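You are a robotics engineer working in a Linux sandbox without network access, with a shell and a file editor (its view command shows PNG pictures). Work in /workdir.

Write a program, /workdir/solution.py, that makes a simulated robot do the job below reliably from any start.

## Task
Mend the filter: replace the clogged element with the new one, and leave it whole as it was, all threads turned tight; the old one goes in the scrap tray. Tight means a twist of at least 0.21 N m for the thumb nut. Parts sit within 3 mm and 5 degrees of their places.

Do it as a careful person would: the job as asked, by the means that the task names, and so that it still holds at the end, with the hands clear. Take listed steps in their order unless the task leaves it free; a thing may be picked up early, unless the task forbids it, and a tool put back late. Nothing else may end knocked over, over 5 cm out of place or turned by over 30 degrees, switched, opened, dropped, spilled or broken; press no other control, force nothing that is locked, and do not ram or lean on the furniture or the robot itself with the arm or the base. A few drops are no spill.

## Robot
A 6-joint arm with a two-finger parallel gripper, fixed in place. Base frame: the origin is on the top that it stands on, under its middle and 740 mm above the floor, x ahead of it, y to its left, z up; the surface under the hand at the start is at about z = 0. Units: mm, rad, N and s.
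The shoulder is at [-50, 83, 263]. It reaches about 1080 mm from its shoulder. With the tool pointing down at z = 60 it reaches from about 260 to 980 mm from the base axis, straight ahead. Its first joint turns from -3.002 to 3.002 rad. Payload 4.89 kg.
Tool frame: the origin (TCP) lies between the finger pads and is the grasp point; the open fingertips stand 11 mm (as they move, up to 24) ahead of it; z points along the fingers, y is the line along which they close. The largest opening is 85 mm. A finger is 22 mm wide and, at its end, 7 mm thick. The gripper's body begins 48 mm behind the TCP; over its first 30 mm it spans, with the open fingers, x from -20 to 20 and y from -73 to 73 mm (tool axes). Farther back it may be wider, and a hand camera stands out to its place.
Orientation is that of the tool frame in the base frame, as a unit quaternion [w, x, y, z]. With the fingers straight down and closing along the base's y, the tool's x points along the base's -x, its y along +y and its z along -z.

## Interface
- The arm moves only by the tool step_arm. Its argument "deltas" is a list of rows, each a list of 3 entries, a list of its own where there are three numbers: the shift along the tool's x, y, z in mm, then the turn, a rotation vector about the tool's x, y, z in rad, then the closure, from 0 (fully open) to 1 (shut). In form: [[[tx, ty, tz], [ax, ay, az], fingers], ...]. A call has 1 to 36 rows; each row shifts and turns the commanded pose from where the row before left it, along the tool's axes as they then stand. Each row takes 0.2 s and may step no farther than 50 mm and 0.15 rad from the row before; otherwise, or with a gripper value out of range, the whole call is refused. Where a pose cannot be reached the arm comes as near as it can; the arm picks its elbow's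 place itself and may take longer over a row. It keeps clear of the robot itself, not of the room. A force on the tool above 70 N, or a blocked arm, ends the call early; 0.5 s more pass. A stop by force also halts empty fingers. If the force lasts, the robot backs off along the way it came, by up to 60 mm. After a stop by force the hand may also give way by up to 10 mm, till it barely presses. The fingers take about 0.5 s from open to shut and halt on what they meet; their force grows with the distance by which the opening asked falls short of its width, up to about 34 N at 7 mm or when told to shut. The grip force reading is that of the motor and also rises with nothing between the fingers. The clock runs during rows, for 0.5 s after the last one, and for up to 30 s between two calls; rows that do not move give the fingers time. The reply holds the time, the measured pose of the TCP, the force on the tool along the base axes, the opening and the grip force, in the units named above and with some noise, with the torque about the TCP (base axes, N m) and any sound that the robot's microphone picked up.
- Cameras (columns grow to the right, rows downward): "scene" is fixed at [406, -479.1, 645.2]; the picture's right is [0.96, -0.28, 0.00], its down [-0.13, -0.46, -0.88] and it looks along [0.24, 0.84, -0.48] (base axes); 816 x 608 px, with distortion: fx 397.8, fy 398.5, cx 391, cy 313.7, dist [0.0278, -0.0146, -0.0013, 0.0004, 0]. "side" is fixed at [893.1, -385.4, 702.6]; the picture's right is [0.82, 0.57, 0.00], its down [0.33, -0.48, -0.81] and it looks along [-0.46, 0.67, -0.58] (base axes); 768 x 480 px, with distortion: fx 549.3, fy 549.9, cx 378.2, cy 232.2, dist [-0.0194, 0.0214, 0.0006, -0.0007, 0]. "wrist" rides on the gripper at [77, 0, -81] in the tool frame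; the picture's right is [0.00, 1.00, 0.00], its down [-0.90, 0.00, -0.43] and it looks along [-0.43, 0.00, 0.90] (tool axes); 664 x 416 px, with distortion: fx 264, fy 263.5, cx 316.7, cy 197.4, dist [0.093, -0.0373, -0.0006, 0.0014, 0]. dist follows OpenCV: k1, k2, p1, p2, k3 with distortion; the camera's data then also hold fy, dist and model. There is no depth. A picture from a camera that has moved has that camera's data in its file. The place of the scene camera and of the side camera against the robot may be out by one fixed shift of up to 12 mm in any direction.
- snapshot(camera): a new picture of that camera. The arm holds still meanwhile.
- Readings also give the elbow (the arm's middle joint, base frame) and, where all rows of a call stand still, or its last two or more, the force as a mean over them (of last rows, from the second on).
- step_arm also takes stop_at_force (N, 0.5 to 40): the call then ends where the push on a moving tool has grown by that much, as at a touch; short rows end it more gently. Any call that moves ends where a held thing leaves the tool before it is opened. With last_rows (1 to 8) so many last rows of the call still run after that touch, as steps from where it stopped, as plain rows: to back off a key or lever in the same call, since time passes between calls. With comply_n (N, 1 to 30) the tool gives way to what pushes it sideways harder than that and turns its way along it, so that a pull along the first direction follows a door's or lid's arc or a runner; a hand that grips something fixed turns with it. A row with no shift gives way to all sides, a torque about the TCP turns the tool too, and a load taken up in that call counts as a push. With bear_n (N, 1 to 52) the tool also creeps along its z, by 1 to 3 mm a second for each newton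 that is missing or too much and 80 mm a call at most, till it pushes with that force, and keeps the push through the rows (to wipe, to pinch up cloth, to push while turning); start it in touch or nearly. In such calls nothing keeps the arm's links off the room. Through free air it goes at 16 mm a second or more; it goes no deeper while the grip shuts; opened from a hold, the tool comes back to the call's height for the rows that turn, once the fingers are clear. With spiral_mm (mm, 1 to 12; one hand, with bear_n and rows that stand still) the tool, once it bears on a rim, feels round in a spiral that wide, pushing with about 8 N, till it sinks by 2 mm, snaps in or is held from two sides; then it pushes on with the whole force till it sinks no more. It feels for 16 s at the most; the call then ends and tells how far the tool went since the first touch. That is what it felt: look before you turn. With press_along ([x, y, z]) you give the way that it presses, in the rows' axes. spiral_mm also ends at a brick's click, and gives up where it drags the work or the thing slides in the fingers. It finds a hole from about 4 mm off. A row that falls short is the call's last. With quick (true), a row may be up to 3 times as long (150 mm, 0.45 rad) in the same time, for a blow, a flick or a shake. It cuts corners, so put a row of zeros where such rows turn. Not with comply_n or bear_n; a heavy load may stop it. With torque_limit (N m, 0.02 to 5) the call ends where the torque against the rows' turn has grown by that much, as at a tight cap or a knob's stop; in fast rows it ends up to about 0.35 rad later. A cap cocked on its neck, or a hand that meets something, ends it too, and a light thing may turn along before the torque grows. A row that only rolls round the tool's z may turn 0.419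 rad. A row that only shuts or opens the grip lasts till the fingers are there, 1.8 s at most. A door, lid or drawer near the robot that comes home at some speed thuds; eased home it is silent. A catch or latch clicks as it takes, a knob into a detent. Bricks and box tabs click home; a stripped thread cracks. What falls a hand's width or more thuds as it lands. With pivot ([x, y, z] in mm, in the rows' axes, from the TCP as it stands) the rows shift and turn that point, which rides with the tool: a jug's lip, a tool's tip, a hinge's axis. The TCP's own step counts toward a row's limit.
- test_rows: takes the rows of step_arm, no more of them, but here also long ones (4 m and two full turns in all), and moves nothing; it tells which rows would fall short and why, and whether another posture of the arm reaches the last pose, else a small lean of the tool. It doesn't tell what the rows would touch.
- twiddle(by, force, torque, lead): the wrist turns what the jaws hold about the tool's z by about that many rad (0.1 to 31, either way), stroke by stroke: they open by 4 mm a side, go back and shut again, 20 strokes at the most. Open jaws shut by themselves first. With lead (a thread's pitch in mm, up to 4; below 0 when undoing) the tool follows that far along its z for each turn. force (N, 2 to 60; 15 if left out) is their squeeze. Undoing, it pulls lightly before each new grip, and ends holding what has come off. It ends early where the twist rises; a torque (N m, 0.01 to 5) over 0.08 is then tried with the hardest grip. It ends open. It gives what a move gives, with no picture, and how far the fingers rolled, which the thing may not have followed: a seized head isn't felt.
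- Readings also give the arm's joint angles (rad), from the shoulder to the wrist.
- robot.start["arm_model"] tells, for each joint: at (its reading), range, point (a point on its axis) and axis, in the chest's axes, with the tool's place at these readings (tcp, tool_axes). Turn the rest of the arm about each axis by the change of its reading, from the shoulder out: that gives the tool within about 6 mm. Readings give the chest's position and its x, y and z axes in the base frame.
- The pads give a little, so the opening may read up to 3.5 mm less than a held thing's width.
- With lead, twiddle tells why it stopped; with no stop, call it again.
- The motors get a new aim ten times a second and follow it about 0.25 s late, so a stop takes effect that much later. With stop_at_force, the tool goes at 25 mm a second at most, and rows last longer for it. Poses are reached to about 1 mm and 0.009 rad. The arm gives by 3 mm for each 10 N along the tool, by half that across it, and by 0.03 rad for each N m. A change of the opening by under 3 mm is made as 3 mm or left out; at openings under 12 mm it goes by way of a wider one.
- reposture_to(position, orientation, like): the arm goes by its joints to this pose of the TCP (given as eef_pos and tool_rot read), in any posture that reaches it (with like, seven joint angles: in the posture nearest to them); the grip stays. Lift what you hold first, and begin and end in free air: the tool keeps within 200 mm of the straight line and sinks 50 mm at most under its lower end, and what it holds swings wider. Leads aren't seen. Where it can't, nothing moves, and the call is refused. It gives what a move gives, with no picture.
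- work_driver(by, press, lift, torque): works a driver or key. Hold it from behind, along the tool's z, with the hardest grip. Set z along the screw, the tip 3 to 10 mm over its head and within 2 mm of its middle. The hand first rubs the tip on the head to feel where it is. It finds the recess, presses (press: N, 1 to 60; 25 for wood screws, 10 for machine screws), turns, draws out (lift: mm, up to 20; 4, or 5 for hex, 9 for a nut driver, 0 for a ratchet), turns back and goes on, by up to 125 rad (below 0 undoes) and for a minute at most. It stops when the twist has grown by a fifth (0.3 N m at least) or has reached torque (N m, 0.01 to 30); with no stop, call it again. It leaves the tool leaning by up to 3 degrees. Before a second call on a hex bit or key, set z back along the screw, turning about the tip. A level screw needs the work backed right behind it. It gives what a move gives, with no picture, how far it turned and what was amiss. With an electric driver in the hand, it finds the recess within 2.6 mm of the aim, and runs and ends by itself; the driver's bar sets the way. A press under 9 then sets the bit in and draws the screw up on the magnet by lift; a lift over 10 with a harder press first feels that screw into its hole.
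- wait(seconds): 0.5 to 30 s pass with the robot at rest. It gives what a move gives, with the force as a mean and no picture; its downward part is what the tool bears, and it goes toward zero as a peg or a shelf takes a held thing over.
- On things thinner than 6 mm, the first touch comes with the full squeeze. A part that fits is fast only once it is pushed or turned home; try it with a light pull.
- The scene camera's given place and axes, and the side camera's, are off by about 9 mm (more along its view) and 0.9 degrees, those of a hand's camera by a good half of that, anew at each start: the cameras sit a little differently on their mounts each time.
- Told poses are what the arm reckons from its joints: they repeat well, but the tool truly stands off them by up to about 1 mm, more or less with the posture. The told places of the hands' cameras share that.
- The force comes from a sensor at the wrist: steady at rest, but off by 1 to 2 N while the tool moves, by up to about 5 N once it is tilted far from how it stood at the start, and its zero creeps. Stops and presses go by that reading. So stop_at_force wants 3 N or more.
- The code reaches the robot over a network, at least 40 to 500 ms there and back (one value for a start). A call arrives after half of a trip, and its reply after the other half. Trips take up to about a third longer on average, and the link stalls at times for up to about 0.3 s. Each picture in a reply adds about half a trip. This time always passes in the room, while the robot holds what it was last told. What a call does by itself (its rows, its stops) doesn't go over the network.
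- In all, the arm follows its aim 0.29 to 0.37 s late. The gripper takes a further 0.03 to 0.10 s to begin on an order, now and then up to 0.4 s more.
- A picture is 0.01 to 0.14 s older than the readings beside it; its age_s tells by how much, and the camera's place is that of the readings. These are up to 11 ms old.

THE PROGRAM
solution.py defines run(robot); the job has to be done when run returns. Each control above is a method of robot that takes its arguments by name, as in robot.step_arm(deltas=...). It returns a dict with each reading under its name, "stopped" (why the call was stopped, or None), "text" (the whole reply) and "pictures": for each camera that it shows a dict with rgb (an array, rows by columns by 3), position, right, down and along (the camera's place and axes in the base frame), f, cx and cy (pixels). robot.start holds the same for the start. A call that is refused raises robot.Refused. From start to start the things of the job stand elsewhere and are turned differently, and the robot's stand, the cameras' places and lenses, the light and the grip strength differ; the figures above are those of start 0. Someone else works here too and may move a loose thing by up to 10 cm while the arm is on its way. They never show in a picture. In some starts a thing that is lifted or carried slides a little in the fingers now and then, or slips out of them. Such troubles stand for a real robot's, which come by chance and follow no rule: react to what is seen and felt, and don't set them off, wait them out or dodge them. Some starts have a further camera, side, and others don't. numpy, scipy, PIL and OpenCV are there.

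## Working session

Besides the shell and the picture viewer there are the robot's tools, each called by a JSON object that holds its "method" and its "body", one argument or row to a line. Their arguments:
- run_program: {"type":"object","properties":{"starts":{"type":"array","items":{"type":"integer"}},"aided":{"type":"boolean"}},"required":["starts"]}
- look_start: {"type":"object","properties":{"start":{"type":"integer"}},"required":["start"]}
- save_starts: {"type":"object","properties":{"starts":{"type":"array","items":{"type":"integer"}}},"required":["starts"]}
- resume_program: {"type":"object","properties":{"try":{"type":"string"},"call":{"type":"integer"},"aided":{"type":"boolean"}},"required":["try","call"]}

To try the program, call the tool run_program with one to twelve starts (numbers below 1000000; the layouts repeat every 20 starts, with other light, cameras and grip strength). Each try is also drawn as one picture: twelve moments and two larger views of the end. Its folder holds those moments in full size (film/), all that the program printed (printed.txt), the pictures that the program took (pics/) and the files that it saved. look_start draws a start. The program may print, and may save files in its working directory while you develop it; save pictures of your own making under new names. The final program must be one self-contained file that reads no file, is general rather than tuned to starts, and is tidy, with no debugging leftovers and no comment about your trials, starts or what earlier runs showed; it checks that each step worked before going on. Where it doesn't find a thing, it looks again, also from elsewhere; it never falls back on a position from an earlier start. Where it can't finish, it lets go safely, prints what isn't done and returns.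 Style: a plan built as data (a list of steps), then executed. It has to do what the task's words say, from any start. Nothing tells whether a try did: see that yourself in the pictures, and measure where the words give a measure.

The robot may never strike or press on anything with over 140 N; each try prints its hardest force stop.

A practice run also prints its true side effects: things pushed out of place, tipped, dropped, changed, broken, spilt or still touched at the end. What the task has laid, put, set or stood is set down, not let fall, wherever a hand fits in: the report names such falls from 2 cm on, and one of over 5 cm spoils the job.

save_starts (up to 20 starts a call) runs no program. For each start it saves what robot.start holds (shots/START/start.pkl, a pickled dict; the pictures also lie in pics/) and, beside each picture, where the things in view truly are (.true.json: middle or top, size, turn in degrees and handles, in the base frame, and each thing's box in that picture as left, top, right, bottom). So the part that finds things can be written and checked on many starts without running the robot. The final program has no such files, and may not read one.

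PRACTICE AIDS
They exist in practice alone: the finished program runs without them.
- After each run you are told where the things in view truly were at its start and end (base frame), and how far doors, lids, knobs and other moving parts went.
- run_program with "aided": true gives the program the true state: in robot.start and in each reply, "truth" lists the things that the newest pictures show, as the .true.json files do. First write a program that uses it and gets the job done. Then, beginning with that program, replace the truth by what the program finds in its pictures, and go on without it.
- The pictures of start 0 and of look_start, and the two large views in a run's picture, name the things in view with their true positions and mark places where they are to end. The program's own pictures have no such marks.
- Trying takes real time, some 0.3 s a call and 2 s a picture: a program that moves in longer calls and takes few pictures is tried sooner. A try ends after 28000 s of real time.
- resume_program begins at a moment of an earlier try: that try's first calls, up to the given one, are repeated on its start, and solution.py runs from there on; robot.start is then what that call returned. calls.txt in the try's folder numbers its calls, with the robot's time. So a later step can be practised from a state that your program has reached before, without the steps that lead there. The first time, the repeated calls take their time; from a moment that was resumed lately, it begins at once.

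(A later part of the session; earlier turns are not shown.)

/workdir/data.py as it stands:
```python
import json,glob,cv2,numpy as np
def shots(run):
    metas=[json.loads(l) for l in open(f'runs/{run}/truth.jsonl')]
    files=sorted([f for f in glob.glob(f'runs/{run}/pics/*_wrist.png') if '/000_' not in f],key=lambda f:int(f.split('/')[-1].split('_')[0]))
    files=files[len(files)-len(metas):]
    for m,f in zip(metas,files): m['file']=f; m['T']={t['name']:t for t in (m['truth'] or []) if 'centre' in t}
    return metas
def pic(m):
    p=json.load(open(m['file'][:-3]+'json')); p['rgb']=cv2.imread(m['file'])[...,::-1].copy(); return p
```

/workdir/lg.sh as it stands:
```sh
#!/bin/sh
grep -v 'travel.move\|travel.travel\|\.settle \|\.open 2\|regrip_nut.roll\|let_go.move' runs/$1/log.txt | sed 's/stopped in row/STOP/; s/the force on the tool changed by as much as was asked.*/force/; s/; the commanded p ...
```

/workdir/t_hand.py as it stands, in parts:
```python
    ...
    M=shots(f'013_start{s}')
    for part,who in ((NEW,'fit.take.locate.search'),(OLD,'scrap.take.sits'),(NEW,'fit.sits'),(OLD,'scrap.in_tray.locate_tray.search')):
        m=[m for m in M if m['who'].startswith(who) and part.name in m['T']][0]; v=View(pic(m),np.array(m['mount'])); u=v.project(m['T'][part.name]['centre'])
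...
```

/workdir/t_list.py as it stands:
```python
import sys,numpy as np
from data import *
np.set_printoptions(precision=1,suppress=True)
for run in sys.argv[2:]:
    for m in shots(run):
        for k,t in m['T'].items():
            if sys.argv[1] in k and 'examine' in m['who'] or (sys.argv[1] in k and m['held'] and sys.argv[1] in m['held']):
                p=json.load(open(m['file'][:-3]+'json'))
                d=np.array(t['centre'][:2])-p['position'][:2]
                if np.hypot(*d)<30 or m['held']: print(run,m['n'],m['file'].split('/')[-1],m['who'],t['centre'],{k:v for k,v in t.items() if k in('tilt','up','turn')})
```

{"method": "run_program", "body": {
  "starts": [102,103,105,107,108,109,110,111],
  "aided": true
}}

```text
start 102: the program ran to its end; ended at 763 s after 471 calls; force stops 0; side effects: none; picture: runs/019_start102/film.png
truly, at the start (base frame, mm): new element middle [723.0, 134.0, 25.0], turned -2.0 degrees; filter housing middle [500.0, 140.0, 73.0], turned 0.0 degrees; sealing collar middle [500.0, 140.0, 116.0], turned 0.0 degrees; thumb nut middle [500.0, 140.0, 129.0], turned 0.0 degrees; scrap tray top [663.0, 33.0, 4.0], turned 176.0 degrees; leaflet middle [460.0, 410.0, 133.0], turned -16.0 degrees
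truly, at the end (base frame, mm): new element middle [499.0, 140.0, 65.0], turned -2.0 degrees; filter housing middle [500.0, 140.0, 73.0], turned 5.0 degrees; sealing collar middle [500.0, 140.0, 116.0], turned 0.0 degrees; thumb nut middle [500.0, 140.0, 129.0], turned -170.0 degrees; clogged element middle [664.0, 32.0, 29.0], turned 0.0 degrees; scrap tray top [663.0, 33.0, 4.0], turned 176.0 degrees; scrap tray middle [663.0, 33.0, 15.0], turned -4.0 degrees; torch middle [880.0, -35.0, 22.0], turned -13.0 degrees
INJECT [('park', 'magnet ring')] ['filter housing']
INJECTED DROP magnet ring at 73
Setback: the magnet ring slipped out of the fingers; trying again.
FORCED TURN filter housing
FORCED TURN filter housing
The nut took a twist of 0.30 N m.
The filter is whole again with the new element, and the old one is in the scrap tray.

start 103: the program ran to its end; ended at 822 s after 475 calls; force stops 0; side effects: none; picture: runs/019_start103/film.png
truly, at the start (base frame, mm): new element middle [598.0, 45.0, 25.0], turned -87.0 degrees; filter housing middle [500.0, 140.0, 73.0], turned 0.0 degrees; sealing collar middle [500.0, 140.0, 116.0], turned 0.0 degrees; thumb nut middle [500.0, 140.0, 129.0], turned 0.0 degrees; scrap tray top [674.0, 183.0, 4.0], turned -40.0 degrees; leaflet middle [556.0, 428.0, 133.0], turned 6.0 degrees
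truly, at the end (base frame, mm): new element middle [500.0, 140.0, 65.0], turned -71.0 degrees; filter housing middle [500.0, 140.0, 73.0], turned -6.0 degrees; sealing collar middle [500.0, 140.0, 116.0], turned 0.0 degrees; thumb nut middle [500.0, 140.0, 129.0], turned -166.0 degrees; clogged element middle [674.0, 184.0, 29.0], turned 0.0 degrees; scrap tray top [674.0, 183.0, 4.0], turned -40.0 degrees; scrap tray middle [674.0, 183.0, 15.0], turned 140.0 degrees; leaflet middle [556.0, 428.0, 133.0], turned 6.0 degrees; torch middle [880.0, -35.0, 22.0], turned -13.0 degrees
INJECT [('fit', 'new element')] ['filter housing']
INJECTED DROP new element at 113
Setback: the new element slipped out of the fingers; trying again.
FORCED TURN filter housing
FORCED TURN filter housing
The nut took a twist of 0.31 N m.
The filter is whole again with the new element, and the old one is in the scrap tray.

start 105: the program ran to its end; ended at 243 s after 132 calls; force stops 0; side effects: none; picture: runs/019_start105/film.png
truly, at the start (base frame, mm): new element middle [749.0, 74.0, 25.0], turned 84.0 degrees; filter housing middle [550.0, 140.0, 73.0], turned 0.0 degrees; sealing collar middle [550.0, 140.0, 116.0], turned 0.0 degrees; thumb nut middle [550.0, 140.0, 129.0], turned 0.0 degrees; scrap tray top [800.0, 250.0, 4.0], turned 180.0 degrees
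truly, at the end (base frame, mm): new element middle [749.0, 74.0, 25.0], turned 84.0 degrees; filter housing middle [550.0, 140.0, 73.0], turned 0.0 degrees; sealing collar middle [550.0, 140.0, 117.0], turned 0.0 degrees; thumb nut middle [550.0, 140.0, 137.0], turned 10.0 degrees; scrap tray top [800.0, 250.0, 4.0], turned 180.0 degrees; leaflet middle [485.0, 408.0, 133.0], turned 16.0 degrees; scrap tray middle [800.0, 250.0, 15.0], turned 0.0 degrees
INJECT [('park', 'sealing collar')] ['thumb nut']
Setback: the thumb nut slipped out of the fingers; trying again.
Setback: the thumb nut sticks on the stud; trying again.
Setback: the thumb nut sticks on the stud; trying again.
Setback: the thumb nut sticks on the stud; trying again.
Setback: the thumb nut sticks on the stud; trying again.
Setback: the thumb nut sticks on the stud; giving up.
Stopped because it failed too often. Not done: park (thumb nut), park (sealing collar), park (filter housing), park (magnet ring), scrap (clogged element), fit (new element), fit (magnet ring), fit (filter housing), fit (sealing collar), fit (thumb nut), screw_down (thumb nut), tighten (thumb nut), inspect (thumb nut).

start 107: the program ran to its end; ended at 844 s after 442 calls; force stops 0; side effects: none; picture: runs/019_start107/film.png
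truly, at the start (base frame, mm): new element middle [693.0, 278.0, 25.0], turned 68.0 degrees; filter housing middle [550.0, 240.0, 73.0], turned 0.0 degrees; sealing collar middle [550.0, 240.0, 116.0], turned 0.0 degrees; thumb nut middle [550.0, 240.0, 129.0], turned 0.0 degrees; scrap tray top [800.0, 350.0, 4.0], turned 180.0 degrees; leaflet middle [424.0, 460.0, 133.0], turned -11.0 degrees
truly, at the end (base frame, mm): new element middle [550.0, 240.0, 65.0], turned 69.0 degrees; filter housing middle [550.0, 240.0, 73.0], turned 0.0 degrees; sealing collar middle [550.0, 240.0, 117.0], turned 0.0 degrees; thumb nut middle [552.0, 108.0, 9.0], turned 168.0 degrees; clogged element middle [799.0, 351.0, 29.0], turned 0.0 degrees; scrap tray top [800.0, 350.0, 4.0], turned 180.0 degrees; leaflet middle [424.0, 460.0, 133.0], turned -11.0 degrees
INJECT [('fit', 'magnet ring')] ['thumb nut']
INJECTED DROP magnet ring at 98
Setback: the magnet ring slipped out of the fingers; trying again.
FORCED TURN thumb nut
FORCED TURN thumb nut
Stopped because the thumb nut cannot be stood up. Not done: fit (thumb nut), screw_down (thumb nut), tighten (thumb nut), inspect (thumb nut).

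start 108: the program ran to its end; ended at 770 s after 475 calls; force stops 0; side effects: none; picture: runs/019_start108/film.png
truly, at the start (base frame, mm): new element middle [705.0, 34.0, 25.0], turned -52.0 degrees; filter housing middle [550.0, 90.0, 73.0], turned 0.0 degrees; sealing collar middle [550.0, 90.0, 116.0], turned 0.0 degrees; thumb nut middle [550.0, 90.0, 129.0], turned 0.0 degrees; scrap tray top [770.0, 156.0, 4.0], turned 30.0 degrees; leaflet middle [577.0, 384.0, 133.0], turned -4.0 degrees
truly, at the end (base frame, mm): new element middle [550.0, 90.0, 65.0], turned -52.0 degrees; filter housing middle [550.0, 90.0, 73.0], turned -73.0 degrees; sealing collar middle [550.0, 90.0, 116.0], turned 0.0 degrees; thumb nut middle [550.0, 90.0, 129.0], turned -162.0 degrees; clogged element middle [770.0, 157.0, 29.0], turned 0.0 degrees; scrap tray top [770.0, 156.0, 4.0], turned 30.0 degrees; scrap tray middle [770.0, 156.0, 15.0], turned -150.0 degrees; leaflet middle [577.0, 384.0, 133.0], turned -4.0 degrees; torch middle [930.0, -85.0, 22.0], turned -13.0 degrees
INJECT [('fit', 'filter housing')] ['filter housing']
FORCED TURN filter housing
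FORCED TURN filter housing
INJECTED DROP filter housing at 91
Setback: the filter housing slipped out of the fingers; trying again.
The nut took a twist of 0.33 N m.
The filter is whole again with the new element, and the old one is in the scrap tray.

start 109: the program ran to its end; ended at 577 s after 319 calls; force stops 0; side effects: none; picture: runs/019_start109/film.png
truly, at the start (base frame, mm): new element middle [821.0, 176.0, 25.0], turned -22.0 degrees; filter housing middle [500.0, 240.0, 73.0], turned 0.0 degrees; sealing collar middle [500.0, 240.0, 116.0], turned 0.0 degrees; thumb nut middle [500.0, 240.0, 129.0], turned 0.0 degrees; scrap tray top [616.0, 149.0, 4.0], turned 119.0 degrees; leaflet middle [461.0, 440.0, 133.0], turned 16.0 degrees
truly, at the end (base frame, mm): new element middle [500.0, 240.0, 65.0], turned -21.0 degrees; filter housing middle [500.0, 239.0, 73.0], turned -3.0 degrees; sealing collar middle [501.0, 240.0, 117.0], turned 0.0 degrees; thumb nut middle [695.0, 316.0, 9.0], turned 146.0 degrees; clogged element middle [615.0, 149.0, 29.0], turned 0.0 degrees; scrap tray top [616.0, 149.0, 4.0], turned 119.0 degrees; scrap tray middle [616.0, 149.0, 15.0], turned -61.0 degrees; leaflet middle [461.0, 440.0, 133.0], turned 16.0 degrees; torch middle [880.0, 65.0, 22.0], turned -13.0 degrees
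INJECT [('fit', 'thumb nut')] ['thumb nut']
FORCED TURN thumb nut
FORCED TURN thumb nut
Setback: the arm was stopped on its way; trying again.
Setback: the arm was stopped on its way; trying again.
Setback: the arm was stopped on its way; trying again.
Setback: the arm was stopped on its way; trying again.
Setback: the arm was stopped on its way; trying again.
Setback: the arm was stopped on its way; giving up.
Stopped because it failed too often. Not done: fit (thumb nut), screw_down (thumb nut), tighten (thumb nut), inspect (thumb nut).
Setback: the arm was stopped on its way; trying again.
Setback: the arm was stopped on its way; trying again.
Setback: the arm was stopped on its way; trying again.
Setback: the arm was stopped on its way; trying again.
Setback: the arm was stopped on its way; trying again.
Setback: the arm was stopped on its way; giving up.
The hand could not be taken clear because it failed too often.

start 110: the program ran to its end; ended at 745 s after 446 calls; force stops 0; side effects: none; picture: runs/019_start110/film.png
truly, at the start (base frame, mm): new element middle [658.0, 164.0, 25.0], turned 72.0 degrees; filter housing middle [550.0, 190.0, 73.0], turned 0.0 degrees; sealing collar middle [550.0, 190.0, 116.0], turned 0.0 degrees; thumb nut middle [550.0, 190.0, 129.0], turned 0.0 degrees; scrap tray top [800.0, 300.0, 4.0], turned 180.0 degrees
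truly, at the end (base frame, mm): new element middle [550.0, 190.0, 65.0], turned 50.0 degrees; filter housing middle [550.0, 190.0, 73.0], turned 0.0 degrees; sealing collar middle [550.0, 190.0, 117.0], turned 0.0 degrees; thumb nut middle [551.0, 59.0, 9.0], turned -104.0 degrees; clogged element middle [799.0, 302.0, 29.0], turned 0.0 degrees; scrap tray top [800.0, 300.0, 4.0], turned 180.0 degrees; leaflet middle [485.0, 353.0, 133.0], turned 3.0 degrees
INJECT [('park', 'magnet ring')] ['thumb nut']
INJECTED DROP magnet ring at 48
Setback: the magnet ring slipped out of the fingers; trying again.
FORCED TURN thumb nut
FORCED TURN thumb nut
Stopped because the thumb nut cannot be stood up. Not done: fit (thumb nut), screw_down (thumb nut), tighten (thumb nut), inspect (thumb nut).

start 111: the program ran to its end; ended at 998 s after 591 calls; force stops 0; side effects: none; picture: runs/019_start111/film.png
truly, at the start (base frame, mm): new element middle [821.0, 113.0, 25.0], turned -61.0 degrees; filter housing middle [500.0, 90.0, 73.0], turned 0.0 degrees; sealing collar middle [500.0, 90.0, 116.0], turned 0.0 degrees; thumb nut middle [500.0, 90.0, 129.0], turned 0.0 degrees; scrap tray top [626.0, 109.0, 4.0], turned 92.0 degrees; leaflet middle [439.0, 361.0, 133.0], turned 17.0 degrees
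truly, at the end (base frame, mm): new element middle [500.0, 90.0, 65.0], turned -61.0 degrees; filter housing middle [500.0, 90.0, 73.0], turned 151.0 degrees; sealing collar middle [501.0, 90.0, 116.0], turned 0.0 degrees; thumb nut middle [500.0, 90.0, 129.0], turned -161.0 degrees; clogged element middle [625.0, 109.0, 29.0], turned 0.0 degrees; scrap tray top [626.0, 109.0, 4.0], turned 92.0 degrees; scrap tray middle [626.0, 109.0, 15.0], turned -88.0 degrees; leaflet middle [439.0, 361.0, 133.0], turned 17.0 degrees; torch middle [880.0, -85.0, 22.0], turned -13.0 degrees
INJECT [('fit', 'filter housing')] ['filter housing']
FORCED TURN filter housing
FORCED TURN filter housing
Setback: the filter housing slipped out of the fingers; trying again.
Setback: the filter housing slipped out of the fingers; trying again.
INJECTED DROP filter housing at 45
Setback: the filter housing slipped out of the fingers; trying again.
The nut took a twist of 0.33 N m.
The filter is whole again with the new element, and the old one is in the scrap tray.
```

```bash
cd /workdir; grep -n '=====' runs/019_start105/log.txt | cut -c1-100; awk '/===== unscrew/{f=1} f' runs/019_start105/log.txt | cut -c1-330 | sed 's/; the commanded pose is now the measured one//' | sed -n '20,95p'
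```

```text
2:===== survey ['thumb nut'] axis None mount [0. 0. 0.] [0. 0. 0.]
28:===== gauge ['thumb nut'] axis [551.58 146.93] mount [0. 0. 0.] [0. 0. 0.]
91:===== unscrew ['thumb nut'] axis [551.01 140.5 ] mount [-5.84 -0.56 -5.96] [ 0.05 -0.25  0.26]
132:===== park ['thumb nut'] axis [551.01 140.5 ] mount [-5.84 -0.56 -5.96] [ 0.05 -0.25  0.26]
215:===== withdraw [] axis [551.01 140.5 ] mount [-5.84 -0.56 -5.96] [ 0.05 -0.25  0.26]
56 t 113.2 unscrew.regrip_nut.grasp 7  p [550.4, 140.2, 150.2] F [0.42, 0.4, 0.01] T [0.07, 0.04, -0.02] w 31.9 j6 2.695 
57 t 114.3 unscrew.move 1  p [550.4, 140.2, 150.2] F [1.4, -0.1, -5.6] T [0.05, 0.02, -0.02] w 31.9 j6 2.695 
58 t 118.1 unscrew.turn_nut.roll 14  p [550.4, 140.4, 151.3] F [0.6, -0.2, -3.8] T [0.07, 0.07, -0.03] w 31.9 j6 -2.693 
59 t 119.7 unscrew.regrip_nut.open 2  p [550.5, 140.4, 152.4] F [0.39, -0.67, -1.11] T [0.13, 0.07, 0.02] w 44.0 j6 -2.695 
60 t 123.4 unscrew.regrip_nut.roll 14  p [550.5, 140.3, 152.1] F [0.4, -0.4, 0.0] T [0.06, 0.06, 0.0] w 44.0 j6 2.698 
61 t 126.1 unscrew.regrip_nut.grasp 7  p [550.5, 140.2, 152.2] F [0.64, -0.44, -0.1] T [0.04, 0.08, 0.0] w 31.9 j6 2.698 
62 t 127.2 unscrew.move 1  p [550.5, 140.2, 152.2] F [1.9, -0.2, -5.8] T [0.04, 0.09, 0.0] w 31.9 j6 2.698 
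63 t 131.1 unscrew.turn_nut.roll 14 {'torque_limit': 0.2} p [550.2, 140.6, 153.2] F [0.3, 0.1, -3.4] T [0.03, 0.04, -0.03] w 31.9 j6 -2.7 
64 t 132.7 unscrew.regrip_nut.open 2  p [550.4, 140.4, 154.2] F [0.13, 0.11, -0.51] T [-0.02, 0.0, 0.0] w 44.0 j6 -2.7 
65 t 136.4 unscrew.regrip_nut.roll 14  p [550.4, 140.3, 153.9] F [0.1, 0.0, -0.3] T [0.01, 0.02, 0.0] w 44.0 j6 2.702 
66 t 137.6 unscrew.regrip_nut.settle 1  p [550.4, 140.1, 153.0] F [0.5, -0.2, -0.1] T [0.04, 0.07, 0.01] w 44.0 j6 2.702 
67 t 140.1 unscrew.regrip_nut.grasp 7  p [550.4, 140.1, 153.1] F [0.5, 0.02, -0.06] T [-0.05, 0.09, 0.01] w 31.7 j6 2.702 
68 t 141.2 unscrew.move 1  p [550.4, 140.1, 153.1] F [1.1, 0.2, -2.9] T [-0.01, 0.07, 0.02] w 31.7 j6 2.7 
69 t 145.0 unscrew.turn_nut.roll 14 {'torque_limit': 0.2} p [550.3, 140.4, 153.9] F [-0.6, 0.3, 0.0] T [0.01, -0.02, -0.03] w 31.7 j6 -2.695 
70 t 146.4 unscrew.nut_lifts.feel 8 {'stop_at_force': 5.0} p [550.3, 140.4, 154.0] F [-0.5, -0.3, -0.4] T [0.03, 0.02, 0.0] w 31.7 j6 -2.698 stopped in row 4: the force on the tool changed by as much as was asked; the commanded pose now lies on the row's line, as far along as the tool got
71 t 147.6 unscrew.nut_lifts.move 1  p [550.3, 140.4, 154.0] F [-0.1, -0.2, 0.0] T [0.04, 0.0, 0.01] w 31.7 j6 -2.698 
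72 t 149.1 unscrew.regrip_nut.open 2  p [550.4, 140.5, 152.8] F [0.12, 0.02, 0.09] T [-0.02, 0.04, 0.0] w 43.6 j6 -2.698 
73 t 152.9 unscrew.regrip_nut.roll 14  p [550.4, 140.4, 153.2] F [0.5, 0.1, -0.3] T [-0.01, 0.06, 0.01] w 44.0 j6 2.695 
74 t 155.6 unscrew.regrip_nut.grasp 7  p [550.5, 140.3, 153.3] F [0.48, 0.03, -0.31] T [-0.03, 0.06, 0.0] w 31.7 j6 2.695 
75 t 156.8 unscrew.move 1  p [550.5, 140.3, 153.3] F [1.4, 0.1, -5.9] T [-0.01, 0.05, -0.02] w 31.7 j6 2.695 
76 t 160.5 unscrew.turn_nut.roll 14 {'torque_limit': 0.2} p [550.7, 140.1, 155.0] F [0.0, 0.0, -1.2] T [0.01, 0.03, 0.01] w 31.7 j6 -2.697 
77 t 163.1 unscrew.nut_lifts.feel 8 {'stop_at_force': 5.0} p [550.6, 140.1, 161.8] F [0.3, -0.4, -1.6] T [0.06, 0.04, -0.01] w 31.7 j6 -2.697 
===== park ['thumb nut'] axis [551.01 140.5 ] mount [-5.84 -0.56 -5.96] [ 0.05 -0.25  0.26]
78 t 164.4 park.take.feel 2 {'stop_at_force': 12.0} p [550.4, 140.0, 168.1] F [0.8, -0.4, -1.0] T [0.07, 0.12, 0.01] w 31.7 j6 -2.697 
       free_place [] -> [551.01   8.5 ]
79 t 165.6 park.set_down.travel.travel.move 1  p [550.6, 140.1, 179.1] F [0.4, 0.1, -0.6] T [0.0, 0.08, 0.01] w 21.1 j6 -2.697 
!!! Setback: the thumb nut slipped out of the fingers; trying again.
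80 t 167.6 park.take.open 2  p [550.6, 140.1, 179.0] F [0.32, 0.14, -0.42] T [-0.02, 0.07, 0.0] w 85.1 j6 -2.697 
81 t 168.7 park.take.sits_on_stud.travel.travel.move 1  p [550.3, 140.3, 185.1] F [0.7, 0.0, -0.4] T [-0.01, 0.1, 0.0] w 85.1 j6 -2.697 
82 t 173.8 park.take.sits_on_stud.travel.travel.move 21  p [550.3, 140.3, 184.8] F [-0.2, 0.0, -0.1] T [0.03, -0.03, -0.02] w 85.1 j6 0.01 
83 t 173.8 SNAP park.take.sits_on_stud.look 
       measure ['thumb nut', 145.5, array([551.01, 140.5 ])] -> [550.48 140.64] r 15.28 sup 0.72
       sits_on_stud ['thumb nut'] -> True
84 t 175.3 park.take.grasp.hover.travel.travel.move 1  p [550.4, 140.1, 178.0] F [0.6, 0.3, -0.8] T [-0.03, 0.07, 0.01] w 54.3 j6 0.01 
85 t 177.3 park.take.grasp.close_on.feel 5 {'stop_at_force': 5.0} p [550.6, 140.2, 155.3] F [0.7, 0.1, -0.2] T [0.0, 0.1, 0.02] w 54.3 j6 0.01 
86 t 179.9 park.take.grasp.close_on.grasp 7  p [550.7, 140.4, 155.2] F [0.43, -0.04, -0.22] T [0.04, 0.05, 0.01] w 31.7 j6 0.01 
87 t 179.9 SNAP park.take.grasp.look ('HELD', array([-0.7, -0.4, -0.2]), 'tilt', 0)
       measure ['thumb nut', np.float64(145.5), array([550.7, 140.4])] -> [550.23 140.27] r 15.23 sup 0.59
       held_across ['thumb nut'] -> 0.47051732994123086
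88 t 181.7 park.take.feel 3 {'stop_at_force': 12.0} p [550.6, 140.4, 155.4] F [-1.2, 0.2, 0.9] T [-0.02, 0.05, 0.03] w 31.7 j6 0.01 stopped in row 3: the force on the tool changed by as much as was asked; the commanded pose now lies on the row's line, as far along as the tool got
89 t 183.3 park.take.let_go.open 2  p [550.7, 140.4, 155.4] F [0.1, -0.07, 0.0] T [0.0, 0.04, 0.0] w 45.5 j6 0.01 
90 t 184.7 park.take.let_go.move 2  p [550.4, 140.4, 184.8] F [0.7, -0.8, -0.9] T [0.13, 0.1, -0.01] w 45.5 j6 0.01 
!!! Setback: the thumb nut sticks on the stud; trying again.
91 t 186.2 park.take.open 2  p [550.3, 140.4, 185.3] F [0.76, -0.59, -0.59] T [0.09, 0.11, 0.0] w 85.1 j6 0.01 
92 t 187.5 park.take.sits_on_stud.travel.travel.move 2  p [550.6, 140.1, 185.4] F [0.8, -0.6, -0.3] T [0.1, 0.11, -0.02] w 85.1 j6 0.01 
93 t 187.5 SNAP park.take.sits_on_stud.look 
       measure ['thumb nut', 145.5, array([551.01, 140.5 ])] -> [550.53 140.61] r 15.35 sup 0.77
       sits_on_stud ['thumb nut'] -> True
94 t 189.8 park.take.grasp.hover.travel.travel.move 1  p [550.4, 140.3, 177.7] F [0.5, 0.4, 0.4] T [-0.05, 0.07, 0.0] w 54.3 j6 0.01 
95 t 191.8 park.take.grasp.close_on.feel 5 {'stop_at_force': 5.0} p [550.6, 140.5, 154.8] F [0.5, 0.1, -0.2] T [-0.01, 0.08, 0.01] w 54.3 j6 0.01 
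96 t 194.3 park.take.grasp.close_on.grasp 7  p [550.6, 140.5, 154.8] F [0.44, -0.14, 0.01] T [0.01, 0.09, 0.0] w 31.7 j6 0.01 
97 t 194.3 SNAP park.take.grasp.look ('HELD', array([-0.6, -0.5,  0.2]), 'tilt', 0)
       measure ['thumb nut', np.float64(145.5), array([550.6, 140.5])] -> [550.24 140.24] r 15.42 sup 0.59
       held_across ['thumb nut'] -> 0.3612901003044726
98 t 196.1 park.take.feel 3 {'stop_at_force': 12.0} p [550.6, 140.5, 155.0] F [-0.4, -0.3, 0.6] T [0.03, 0.03, 0.02] w 31.7 j6 0.01 stopped in row 3: the force on the tool changed by as much as was asked; the commanded pose now lies on the row's line, as far along as the tool got
99 t 197.6 park.take.let_go.open 2  p [550.6, 140.5, 155.0] F [-0.31, -0.34, 0.43] T [0.06, -0.03, 0.02] w 45.5 j6 0.01 
100 t 198.9 park.take.let_go.move 2  p [550.0, 140.4, 185.0] F [0.3, -0.3, -0.3] T [0.04, 0.04, -0.01] w 45.5 j6 0.01 
!!! Setback: the thumb nut sticks on the stud; trying again.
101 t 200.5 park.take.open 2  p [550.0, 140.4, 185.1] F [0.16, -0.24, -0.43] T [-0.01, -0.01, -0.01] w 85.1 j6 0.01 
102 t 201.8 park.take.sits_on_stud.travel.travel.move 2  p [550.0, 140.4, 185.1] F [0.14, -0.25, -0.43] T [0.05, 0.05, -0.02] w 85.1 j6 0.01 
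103 t 201.8 SNAP park.take.sits_on_stud.look 
       measure ['thumb nut', 145.5, array([551.01, 140.5 ])] -> [550.43 140.38] r 15.27 sup 0.71
       sits_on_stud ['thumb nut'] -> True
104 t 203.4 park.take.grasp.hover.travel.travel.move 1  p [550.0, 140.1, 177.6] F [0.3, 0.3, -0.3] T [-0.05, 0.03, 0.0] w 54.3 j6 0.01 
105 t 204.6 park.take.grasp.hover.settle 1  p [551.3, 140.1, 177.9] F [0.2, 0.1, -0.3] T [-0.04, 0.03, -0.01] w 54.3 j6 0.01 
106 t 206.5 park.take.grasp.close_on.feel 5 {'stop_at_force': 5.0} p [551.1, 140.2, 154.9] F [0.4, 0.3, -0.2] T [-0.02, 0.06, 0.0] w 54.3 j6 0.01 
107 t 209.0 park.take.grasp.close_on.grasp 7  p [551.1, 140.4, 154.9] F [0.17, 0.23, -0.1] T [0.03, 0.07, 0.01] w 31.7 j6 0.01 
108 t 209.0 SNAP park.take.grasp.look ('HELD', array([-1.1, -0.4,  0.1]), 'tilt', 0)
       measure ['thumb nut', np.float64(145.5), array([551.1, 140.4])] -> [550.43 140.31] r 15.39 sup 0.60
       held_across ['thumb nut'] -> 0.6726030108558234
109 t 210.8 park.take.feel 3 {'stop_at_force': 12.0} p [551.4, 140.3, 155.6] F [0.3, -0.6, 0.1] T [0.1, 0.03, 0.02] w 31.7 j6 0.01 stopped in row 3: the force on the tool changed by as much as was asked; the commanded pose now lies on the row's line, as far along as the tool got
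110 t 212.4 park.take.let_go.open 2  p [551.2, 140.3, 155.1] F [0.25, -0.43, 0.02] T [0.07, 0.04, -0.01] w 45.5 j6 0.01 
111 t 213.7 park.take.let_go.move 2  p [551.3, 140.4, 184.5] F [0.0, -0.2, -0.6] T [0.02, 0.0, -0.02] w 45.5 j6 0.01 
!!! Setback: the thumb nut sticks on the stud; trying again.
112 t 215.3 park.take.open 2  p [551.4, 140.4, 184.5] F [0.06, -0.27, -0.4] T [0.05, 0.01, 0.0] w 85.1 j6 0.01 
113 t 216.6 park.take.sits_on_stud.travel.travel.move 2  p [551.4, 140.4, 184.5] F [-0.1, -0.3, -0.5] T [0.07, -0.01, 0.0] w 85.1 j6 0.01 
```

```bash
cd /workdir; for r in 107 110; do echo == $r; awk "/===== fit \['thumb nut'\]/{f=1} f" runs/019_start$r/log.txt | grep -v 'travel.move\|\.settle\|\.open 2\|let_go\|SNAP\|candidates\|reposition.move' | cut -c1-170 | sed 's/; the commanded pose is now the measured one//; s/fit.take.//' | head -70; done; python3 t_list.py nut 019_start107 019_start110 | cut -c1-150
```

```text
== 107
===== fit ['thumb nut'] axis [550.64 240.3 ] mount [-0.71 -3.5  -2.81] [-0.01 -0.17  0.52]
289 t 525.2 locate.search.look_down.move 3  p [550.6, 240.5, 280.3] F [0.0, 0.3, -0.1] T [-0.03, 0.02, 0.02] w 85.2 j6 0.202 
       measure ['thumb nut', 17.0, array([551.21, 108.11])] -> [551.52 108.21] r 15.09 sup 0.99
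       shows_end [17.0] -> True
       upside_down ['thumb nut', array([551.52, 108.21]), 17.0] -> False
       examine ['thumb nut', array([551.21, 108.11]), 0.0] -> (array([551.52, 108.21]), 0.0, True, None)
!!! FORCED TURN thumb nut
       free_place [] -> [550.64 108.3 ]
296 t 538.8 reposition.close_on.feel 18 {'stop_at_force': 5.0} p [567.3, 107.6, 25.7] F [1.7, 0.9, 0.7] T [-0.08, 0.12, 0.14] w 54.4 j6 -0.023 
297 t 541.3 reposition.close_on.grasp 7  p [566.5, 107.5, 25.9] F [1.76, 1.01, 0.75] T [-0.09, 0.14, 0.16] w 32.0 j6 -0.023 
300 t 550.8 reposition.lower.feel 15 {'stop_at_force': 5.0} p [535.2, 106.6, 38.6] F [-0.8, -0.1, -0.6] T [0.03, -0.05, 0.06] w 31.6 j6 -0.077 
301 t 553.3 reposition.lower.feel 18 {'stop_at_force': 4.0} p [535.2, 106.3, 32.5] F [-0.4, -0.2, 1.0] T [0.04, -0.05, 0.07] w 31.6 j6 -0.077 stopped in row 8: t
305 t 560.1 locate.search.look_down.move 6  p [516.9, 106.2, 280.4] F [-1.0, 0.0, 0.0] T [0.02, -0.11, 0.03] w 85.2 j6 -0.082 
308 t 564.7 locate.search.look_down.move 3  p [554.1, 107.2, 400.6] F [1.0, 0.6, -0.2] T [-0.07, 0.15, 0.03] w 85.2 j6 -0.061 
       patches ['thumb nut'] -> [array([553.33,  98.67])]
       measure ['thumb nut', 17.0, array([553.33,  98.67])] -> [552.73 101.29] r 14.56 sup 0.51
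       shows_end [17.0] -> False
       fit_lying (array([552.48,  98.51]), np.float64(-0.04949351909338984), np.float64(0.7673659324645996))
       examine ['thumb nut', array([553.33,  98.67]), 0.0] -> (array([552.48,  98.51]), 0.0, False, np.float64(-0.04949351909338984))
       free_place [] -> [550.64 108.3 ]
318 t 582.1 reposition.close_on.feel 18 {'stop_at_force': 5.0} p [567.3, 97.6, 25.7] F [1.5, 0.8, 1.2] T [-0.07, 0.04, 0.12] w 54.4 j6 -0.009 
319 t 584.7 reposition.close_on.grasp 7  p [567.3, 97.6, 25.8] F [1.73, 0.7, 1.29] T [-0.06, 0.07, 0.11] w 31.6 j6 -0.009 
322 t 594.4 reposition.lower.feel 16 {'stop_at_force': 5.0} p [541.0, 107.8, 35.6] F [-0.2, 0.3, 0.1] T [0.0, 0.07, 0.03] w 31.6 j6 -0.068 
323 t 597.4 reposition.lower.feel 18 {'stop_at_force': 4.0} p [541.1, 107.7, 25.7] F [0.1, -0.9, 0.9] T [0.15, -0.03, 0.11] w 31.6 j6 -0.068 stopped in row 11: t
327 t 604.3 locate.search.look_down.move 6  p [523.8, 108.1, 280.3] F [-0.9, -0.2, -0.5] T [0.05, -0.14, 0.06] w 85.2 j6 -0.07 
       measure ['thumb nut', 17.0, array([550.93, 108.1 ])] -> [551.84 107.52] r 14.85 sup 1.00
       shows_end [17.0] -> True
       upside_down ['thumb nut', array([551.84, 107.52]), 17.0] -> True
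       examine ['thumb nut', array([550.93, 108.1 ]), 0.0] -> (array([551.84, 107.52]), 0.0, False, None)
       free_place [] -> [550.64 108.3 ]
334 t 618.1 reposition.close_on.feel 18 {'stop_at_force': 5.0} p [566.1, 107.3, 25.2] F [1.2, 1.4, 0.7] T [-0.11, 0.07, 0.19] w 54.4 j6 -0.023 
335 t 620.6 reposition.close_on.grasp 7  p [566.1, 107.3, 25.2] F [1.25, 1.09, 0.99] T [-0.08, 0.07, 0.16] w 31.2 j6 -0.023 
338 t 630.1 reposition.lower.feel 15 {'stop_at_force': 5.0} p [534.2, 107.3, 35.5] F [-1.0, 0.5, -0.3] T [-0.02, -0.04, 0.02] w 31.2 j6 -0.072 
339 t 632.6 reposition.lower.feel 18 {'stop_at_force': 4.0} p [534.7, 107.5, 30.5] F [-0.8, -0.5, 0.7] T [0.09, -0.06, 0.1] w 31.2 j6 -0.072 stopped in row 8: th
343 t 639.5 locate.search.look_down.move 6  p [516.7, 107.2, 280.1] F [-0.7, -0.6, 0.2] T [0.09, -0.08, 0.08] w 85.2 j6 -0.077 
346 t 644.0 locate.search.look_down.move 3  p [553.1, 107.5, 399.3] F [-0.3, 0.2, -0.1] T [-0.03, -0.02, 0.03] w 85.2 j6 -0.056 
       patches ['thumb nut'] -> [array([555.13, 106.18])]
       measure ['thumb nut', 17.0, array([555.13, 106.18])] -> [554.3  109.92] r 13.93 sup 0.47
       shows_end [17.0] -> False
       fit_lying (array([552.98, 107.28]), np.float64(0.017499148676811904), np.float64(0.7715640068054199))
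       examine ['thumb nut', array([555.13, 106.18]), 0.0] -> (array([552.98, 107.28]), 0.0, False, np.float64(0.017499148676811904))
       free_place [] -> [550.64 108.3 ]
356 t 661.3 reposition.close_on.feel 18 {'stop_at_force': 5.0} p [567.3, 107.6, 25.2] F [1.3, 1.0, 0.6] T [-0.08, 0.09, 0.13] w 54.4 j6 -0.03 
357 t 663.9 reposition.close_on.grasp 7  p [567.4, 107.6, 25.4] F [1.44, 1.07, 0.76] T [-0.11, 0.09, 0.18] w 31.2 j6 -0.03 
360 t 673.6 reposition.lower.feel 16 {'stop_at_force': 5.0} p [542.3, 108.5, 33.6] F [-0.9, -0.3, -0.7] T [0.06, -0.07, 0.07] w 31.2 j6 -0.066 
361 t 676.3 reposition.lower.feel 18 {'stop_at_force': 4.0} p [542.2, 108.2, 25.7] F [-0.6, 0.4, 0.9] T [-0.02, -0.08, 0.05] w 31.2 j6 -0.066 stopped in row 9: t
365 t 683.2 locate.search.look_down.move 6  p [524.2, 108.0, 280.1] F [-1.1, 0.0, -0.1] T [0.03, -0.14, 0.04] w 85.2 j6 -0.072 
       measure ['thumb nut', 17.0, array([551.63, 108.52])] -> [552.08 108.22] r 15.11 sup 1.00
       shows_end [17.0] -> True
       upside_down ['thumb nut', array([552.08, 108.22]), 17.0] -> False
       examine ['thumb nut', array([551.63, 108.52]), 0.0] -> (array([552.08, 108.22]), 0.0, True, None)
!!! FORCED TURN thumb nut
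       free_place [] -> [550.64 108.3 ]
372 t 696.9 reposition.close_on.feel 18 {'stop_at_force': 5.0} p [566.8, 109.0, 25.8] F [2.3, 0.8, 0.6] T [-0.06, 0.16, 0.11] w 54.4 j6 -0.023 
373 t 699.5 reposition.close_on.grasp 7  p [566.9, 108.9, 26.1] F [2.06, 0.58, 0.75] T [-0.04, 0.16, 0.07] w 31.2 j6 -0.023 
376 t 709.0 reposition.lower.feel 15 {'stop_at_force': 5.0} p [533.8, 109.9, 38.0] F [-0.8, -0.2, -0.3] T [0.05, -0.03, 0.07] w 31.2 j6 -0.063 
377 t 711.8 reposition.lower.feel 18 {'stop_at_force': 4.0} p [534.0, 109.9, 31.3] F [-0.7, -0.2, 0.2] T [0.07, -0.08, 0.08] w 31.2 j6 -0.063 stopped in row 9: t
381 t 718.7 locate.search.look_down.move 6  p [516.2, 109.8, 280.3] F [-0.8, -0.4, -0.1] T [0.08, -0.1, 0.1] w 85.2 j6 -0.068 
384 t 723.6 locate.search.look_down.move 4  p [552.5, 109.7, 400.2] F [0.9, -0.4, -0.2] T [0.07, 0.14, 0.03] w 85.2 j6 -0.052 
       patches ['thumb nut'] -> [array([552.53, 109.88])]
       measure ['thumb nut', 17.0, array([553.73, 114.68])] -> [552.92 112.49] r 14.56 sup 0.58
       shows_end [17.0] -> False
       fit_lying (array([551.85, 109.63]), np.float64(-0.014035567636464963), np.float64(0.7660874128341675))
       examine ['thumb nut', array([553.73, 114.68]), 0.0] -> (array([551.85, 109.63]), 0.0, False, np.float64(-0.014035567636464963))
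       free_place [] -> [550.64 108.3 ]
394 t 740.9 reposition.close_on.feel 18 {'stop_at_force': 5.0} p [566.5, 109.9, 24.9] F [1.6, 1.4, 1.0] T [-0.12, 0.08, 0.2] w 54.4 j6 -0.014 
395 t 743.5 reposition.close_on.grasp 7  p [566.5, 109.9, 25.1] F [1.68, 1.2, 1.32] T [-0.08, 0.09, 0.13] w 31.2 j6 -0.014 
398 t 753.2 reposition.lower.feel 16 {'stop_at_force': 5.0} p [543.3, 108.6, 33.1] F [-0.5, -0.4, -0.4] T [0.09, -0.01, 0.09] w 31.2 j6 -0.063 
399 t 756.0 reposition.lower.feel 18 {'stop_at_force': 4.0} p [542.7, 108.5, 25.6] F [-0.1, -0.2, 0.7] T [0.04, -0.02, 0.08] w 31.2 j6 -0.063 stopped in row 10: 
403 t 763.1 locate.search.look_down.move 6  p [524.2, 108.2, 279.7] F [-1.0, -0.4, 1.1] T [0.09, -0.02, 0.08] w 85.2 j6 -0.07 
== 110
===== fit ['thumb nut'] axis [549.75 190.  ] mount [ 2.41 -1.92  8.55] [ 0.01  0.64 -0.13]
293 t 463.9 locate.search.look_down.move 3  p [549.9, 189.9, 279.0] F [0.3, 0.7, 0.3] T [-0.1, 0.04, -0.02] w 84.6 j6 0.108 
       measure ['thumb nut', 17.0, array([550.54,  57.58])] -> [551.24  57.64] r 14.97 sup 1.00
       shows_end [17.0] -> True
       upside_down ['thumb nut', array([551.24,  57.64]), 17.0] -> False
       examine ['thumb nut', array([550.54,  57.58]), 0.0] -> (array([551.24,  57.64]), 0.0, True, None)
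!!! FORCED TURN thumb nut
       free_place [] -> [549.75  58.  ]
301 t 476.6 reposition.close_on.feel 18 {'stop_at_force': 5.0} p [565.7, 57.9, 26.3] F [4.1, 1.6, -2.9] T [-0.23, 0.61, 0.11] w 53.8 j6 -0.068 
302 t 479.0 reposition.close_on.grasp 7  p [565.9, 57.8, 26.4] F [4.06, 1.71, -2.76] T [-0.27, 0.6, 0.16] w 32.0 j6 -0.068 
305 t 487.7 reposition.lower.feel 15 {'stop_at_force': 5.0} p [533.0, 57.6, 36.6] F [-1.0, -0.8, 3.8] T [0.12, 0.28, 0.07] w 32.0 j6 -0.202 
306 t 490.1 reposition.lower.feel 18 {'stop_at_force': 4.0} p [533.0, 57.8, 29.9] F [-1.4, -1.0, 5.2] T [0.16, 0.26, 0.08] w 32.0 j6 -0.202 stopped in row 9: the
310 t 496.2 locate.search.look_down.move 6  p [514.9, 56.7, 280.6] F [-1.6, -0.8, 3.7] T [0.11, 0.14, 0.04] w 85.0 j6 -0.216 
313 t 500.0 locate.search.look_down.move 3  p [552.0, 56.6, 399.9] F [0.2, 0.3, 0.2] T [-0.03, 0.03, 0.0] w 85.0 j6 -0.164 
       patches ['thumb nut'] -> [array([549.86,  66.03])]
       measure ['thumb nut', 17.0, array([549.86,  66.03])] -> [549.73  67.52] r 14.57 sup 0.46
       shows_end [17.0] -> False
       fit_lying (array([549.89,  65.54]), np.float64(0.008628533496839452), np.float64(0.771698534488678))
       examine ['thumb nut', array([549.86,  66.03]), 0.0] -> (array([549.89,  65.54]), 0.0, False, np.float64(0.008628533496839452))
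       free_place [] -> [549.75  58.  ]
323 t 514.8 reposition.close_on.feel 18 {'stop_at_force': 5.0} p [564.3, 66.6, 25.9] F [4.0, 1.8, -2.7] T [-0.24, 0.56, 0.13] w 54.2 j6 -0.065 
324 t 517.1 reposition.close_on.grasp 7  p [564.3, 66.7, 25.9] F [3.91, 1.9, -2.62] T [-0.25, 0.54, 0.15] w 31.2 j6 -0.065 
327 t 526.1 reposition.lower.feel 16 {'stop_at_force': 5.0} p [541.0, 60.1, 34.1] F [-0.9, -1.3, 4.0] T [0.17, 0.33, 0.1] w 31.2 j6 -0.188 
328 t 528.8 reposition.lower.feel 18 {'stop_at_force': 4.0} p [541.1, 60.2, 25.5] F [-0.9, -0.8, 5.0] T [0.08, 0.22, 0.07] w 31.2 j6 -0.188 stopped in row 10: th
332 t 535.0 locate.search.look_down.move 6  p [523.7, 59.5, 280.4] F [-1.4, -1.0, 3.7] T [0.13, 0.15, 0.08] w 85.0 j6 -0.201 
       measure ['thumb nut', 17.0, array([549.82,  60.41])] -> [550.7   60.34] r 14.67 sup 1.00
       shows_end [17.0] -> True
       upside_down ['thumb nut', array([550.7 ,  60.34]), 17.0] -> True
       examine ['thumb nut', array([549.82,  60.41]), 0.0] -> (array([550.7 ,  60.34]), 0.0, False, None)
       free_place [] -> [549.75  58.  ]
340 t 547.9 reposition.close_on.feel 18 {'stop_at_force': 5.0} p [565.5, 60.4, 25.9] F [3.7, 1.2, -3.0] T [-0.19, 0.58, 0.05] w 54.2 j6 -0.068 
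341 t 550.2 reposition.close_on.grasp 7  p [565.3, 60.6, 25.8] F [4.12, 1.55, -2.91] T [-0.18, 0.62, 0.04] w 31.2 j6 -0.066 
344 t 559.0 reposition.lower.feel 15 {'stop_at_force': 5.0} p [533.8, 58.1, 36.6] F [-1.1, -0.9, 3.7] T [0.12, 0.29, 0.08] w 31.2 j6 -0.201 
345 t 561.3 reposition.lower.feel 18 {'stop_at_force': 4.0} p [533.7, 58.1, 30.6] F [-1.2, -0.9, 4.9] T [0.13, 0.19, 0.06] w 31.2 j6 -0.201 stopped in row 8: the
349 t 567.2 locate.search.look_down.move 6  p [515.6, 57.4, 280.6] F [-1.1, -1.0, 3.7] T [0.14, 0.2, 0.05] w 85.0 j6 -0.215 
352 t 571.0 locate.search.look_down.move 3  p [552.8, 56.5, 399.6] F [0.5, 0.5, 0.2] T [-0.08, 0.08, -0.01] w 85.0 j6 -0.164 
       patches ['thumb nut'] -> [array([552.47,  56.14])]
       measure ['thumb nut', 17.0, array([552.47,  56.14])] -> [554.35  60.81] r 13.65 sup 0.52
       shows_end [17.0] -> False
       fit_lying (array([551.36,  58.31]), np.float64(-0.006489667739685956), np.float64(0.7892434597015381))
       examine ['thumb nut', array([552.47,  56.14]), 0.0] -> (array([551.36,  58.31]), 0.0, False, np.float64(-0.006489667739685956))
       free_place [] -> [549.75  58.  ]
362 t 585.7 reposition.close_on.feel 18 {'stop_at_force': 5.0} p [565.8, 58.3, 26.4] F [3.8, 1.7, -3.3] T [-0.22, 0.64, 0.13] w 54.2 j6 -0.063 
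363 t 588.0 reposition.close_on.grasp 7  p [565.8, 58.2, 26.3] F [3.76, 1.65, -2.97] T [-0.21, 0.55, 0.1] w 31.2 j6 -0.061 
366 t 597.0 reposition.lower.feel 16 {'stop_at_force': 5.0} p [541.2, 58.7, 34.1] F [-1.2, -1.6, 4.4] T [0.2, 0.33, 0.11] w 31.2 j6 -0.18 
367 t 599.5 reposition.lower.feel 18 {'stop_at_force': 4.0} p [540.6, 58.8, 25.6] F [-0.9, -1.3, 5.6] T [0.18, 0.33, 0.11] w 31.2 j6 -0.18 stopped in row 9: the 
371 t 605.5 locate.search.look_down.move 6  p [522.1, 59.1, 279.6] F [-1.3, -0.8, 3.8] T [0.11, 0.17, 0.04] w 85.0 j6 -0.192 
       measure ['thumb nut', 17.0, array([548.42,  57.92])] -> [548.72  58.12] r 15.00 sup 1.00
       shows_end [17.0] -> True
       upside_down ['thumb nut', array([548.72,  58.12]), 17.0] -> False
       examine ['thumb nut', array([548.42,  57.92]), 0.0] -> (array([548.72,  58.12]), 0.0, True, None)
!!! FORCED TURN thumb nut
       free_place [] -> [549.75  58.  ]
378 t 617.4 reposition.close_on.feel 18 {'stop_at_force': 5.0} p [563.6, 58.4, 25.3] F [4.4, 1.5, -3.1] T [-0.21, 0.65, 0.12] w 54.2 j6 -0.063 
379 t 619.9 reposition.close_on.grasp 7  p [563.7, 58.4, 25.4] F [4.32, 1.58, -2.83] T [-0.22, 0.62, 0.13] w 31.2 j6 -0.063 
382 t 628.8 reposition.lower.feel 15 {'stop_at_force': 5.0} p [534.0, 58.4, 37.7] F [-1.3, -1.0, 4.1] T [0.13, 0.3, 0.08] w 31.2 j6 -0.185 
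383 t 631.2 reposition.lower.feel 18 {'stop_at_force': 4.0} p [534.2, 58.5, 30.4] F [-1.1, -1.2, 5.2] T [0.17, 0.23, 0.12] w 31.2 j6 -0.183 stopped in row 9: the
387 t 637.2 locate.search.look_down.move 6  p [515.8, 58.3, 279.7] F [-1.0, -1.0, 3.9] T [0.15, 0.22, 0.08] w 85.0 j6 -0.197 
390 t 641.0 locate.search.look_down.move 3  p [551.0, 57.6, 399.6] F [0.1, 0.3, 0.3] T [-0.02, 0.02, 0.0] w 85.0 j6 -0.15 
       patches ['thumb nut'] -> [array([549.2 ,  58.81])]
       measure ['thumb nut', 17.0, array([549.2 ,  58.81])] -> [552.4   62.39] r 14.25 sup 0.56
       shows_end [17.0] -> False
       fit_lying (array([550.4 ,  58.75]), np.float64(0.001598829708626015), np.float64(0.7733945846557617))
       examine ['thumb nut', array([549.2 ,  58.81]), 0.0] -> (array([550.4 ,  58.75]), 0.0, False, np.float64(0.001598829708626015))
       free_place [] -> [549.75  58.  ]
400 t 655.8 reposition.close_on.feel 18 {'stop_at_force': 5.0} p [565.0, 57.9, 25.5] F [4.0, 1.4, -2.9] T [-0.2, 0.61, 0.09] w 54.2 j6 -0.065 
401 t 658.3 reposition.close_on.grasp 7  p [564.9, 58.0, 25.7] F [4.11, 1.5, -2.68] T [-0.2, 0.61, 0.09] w 31.2 j6 -0.063 
404 t 667.3 reposition.lower.feel 16 {'stop_at_force': 5.0} p [541.3, 57.3, 34.0] F [-1.0, -0.9, 3.9] T [0.12, 0.3, 0.06] w 31.2 j6 -0.183 
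405 t 669.7 reposition.lower.feel 18 {'stop_at_force': 4.0} p [541.1, 57.3, 25.7] F [-0.5, -1.1, 5.4] T [0.13, 0.35, 0.08] w 31.2 j6 -0.183 stopped in row 9: the
409 t 675.6 locate.search.look_down.move 6  p [522.1, 57.4, 279.9] F [-0.5, -1.3, 4.2] T [0.2, 0.31, 0.09] w 85.0 j6 -0.195 
019_start107 79 103_wrist.png park.set_down.slide.look [551.0, 108.0, 74.0] {'tilt': 0}
019_start107 293 337_wrist.png fit.take.locate.examine.look_down.look [551.0, 108.0, 9.0] {'tilt': 0}
019_start107 312 357_wrist.png fit.take.locate.examine.look_down.look [552.0, 98.0, 16.0] {'tilt': 90}
019_start107 350 397_wrist.png fit.take.locate.examine.look_down.look [551.0, 107.0, 16.0] {'tilt': 90}
019_start107 369 418_wrist.png fit.take.locate.examine.look_down.look [552.0, 108.0, 9.0] {'tilt': 0}
019_start107 388 438_wrist.png fit.take.locate.examine.look_down.look [551.0, 109.0, 16.0] {'tilt': 90}
019_start107 427 479_wrist.png fit.take.locate.examine.look_down.look [552.0, 109.0, 16.0] {'tilt': 90}
019_start110 80 103_wrist.png park.set_down.slide.look [552.0, 58.0, 74.0] {'tilt': 0}
019_start110 297 340_wrist.png fit.take.locate.examine.look_down.look [552.0, 58.0, 9.0] {'tilt': 0}
019_start110 317 361_wrist.png fit.take.locate.examine.look_down.look [550.0, 65.0, 16.0] {'tilt': 90}
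019_start110 356 403_wrist.png fit.take.locate.examine.look_down.look [551.0, 58.0, 16.0] {'tilt': 90}
019_start110 375 423_wrist.png fit.take.locate.examine.look_down.look [549.0, 58.0, 9.0] {'tilt': 0}
019_start110 394 443_wrist.png fit.take.locate.examine.look_down.look [551.0, 59.0, 16.0] {'tilt': 90}
019_start110 413 463_wrist.png fit.take.locate.examine.look_down.look [550.0, 58.0, 9.0] {'tilt': 180}
019_start110 432 483_wrist.png fit.take.locate.examine.look_down.look [551.0, 55.0, 16.0] {'tilt': 90}
```

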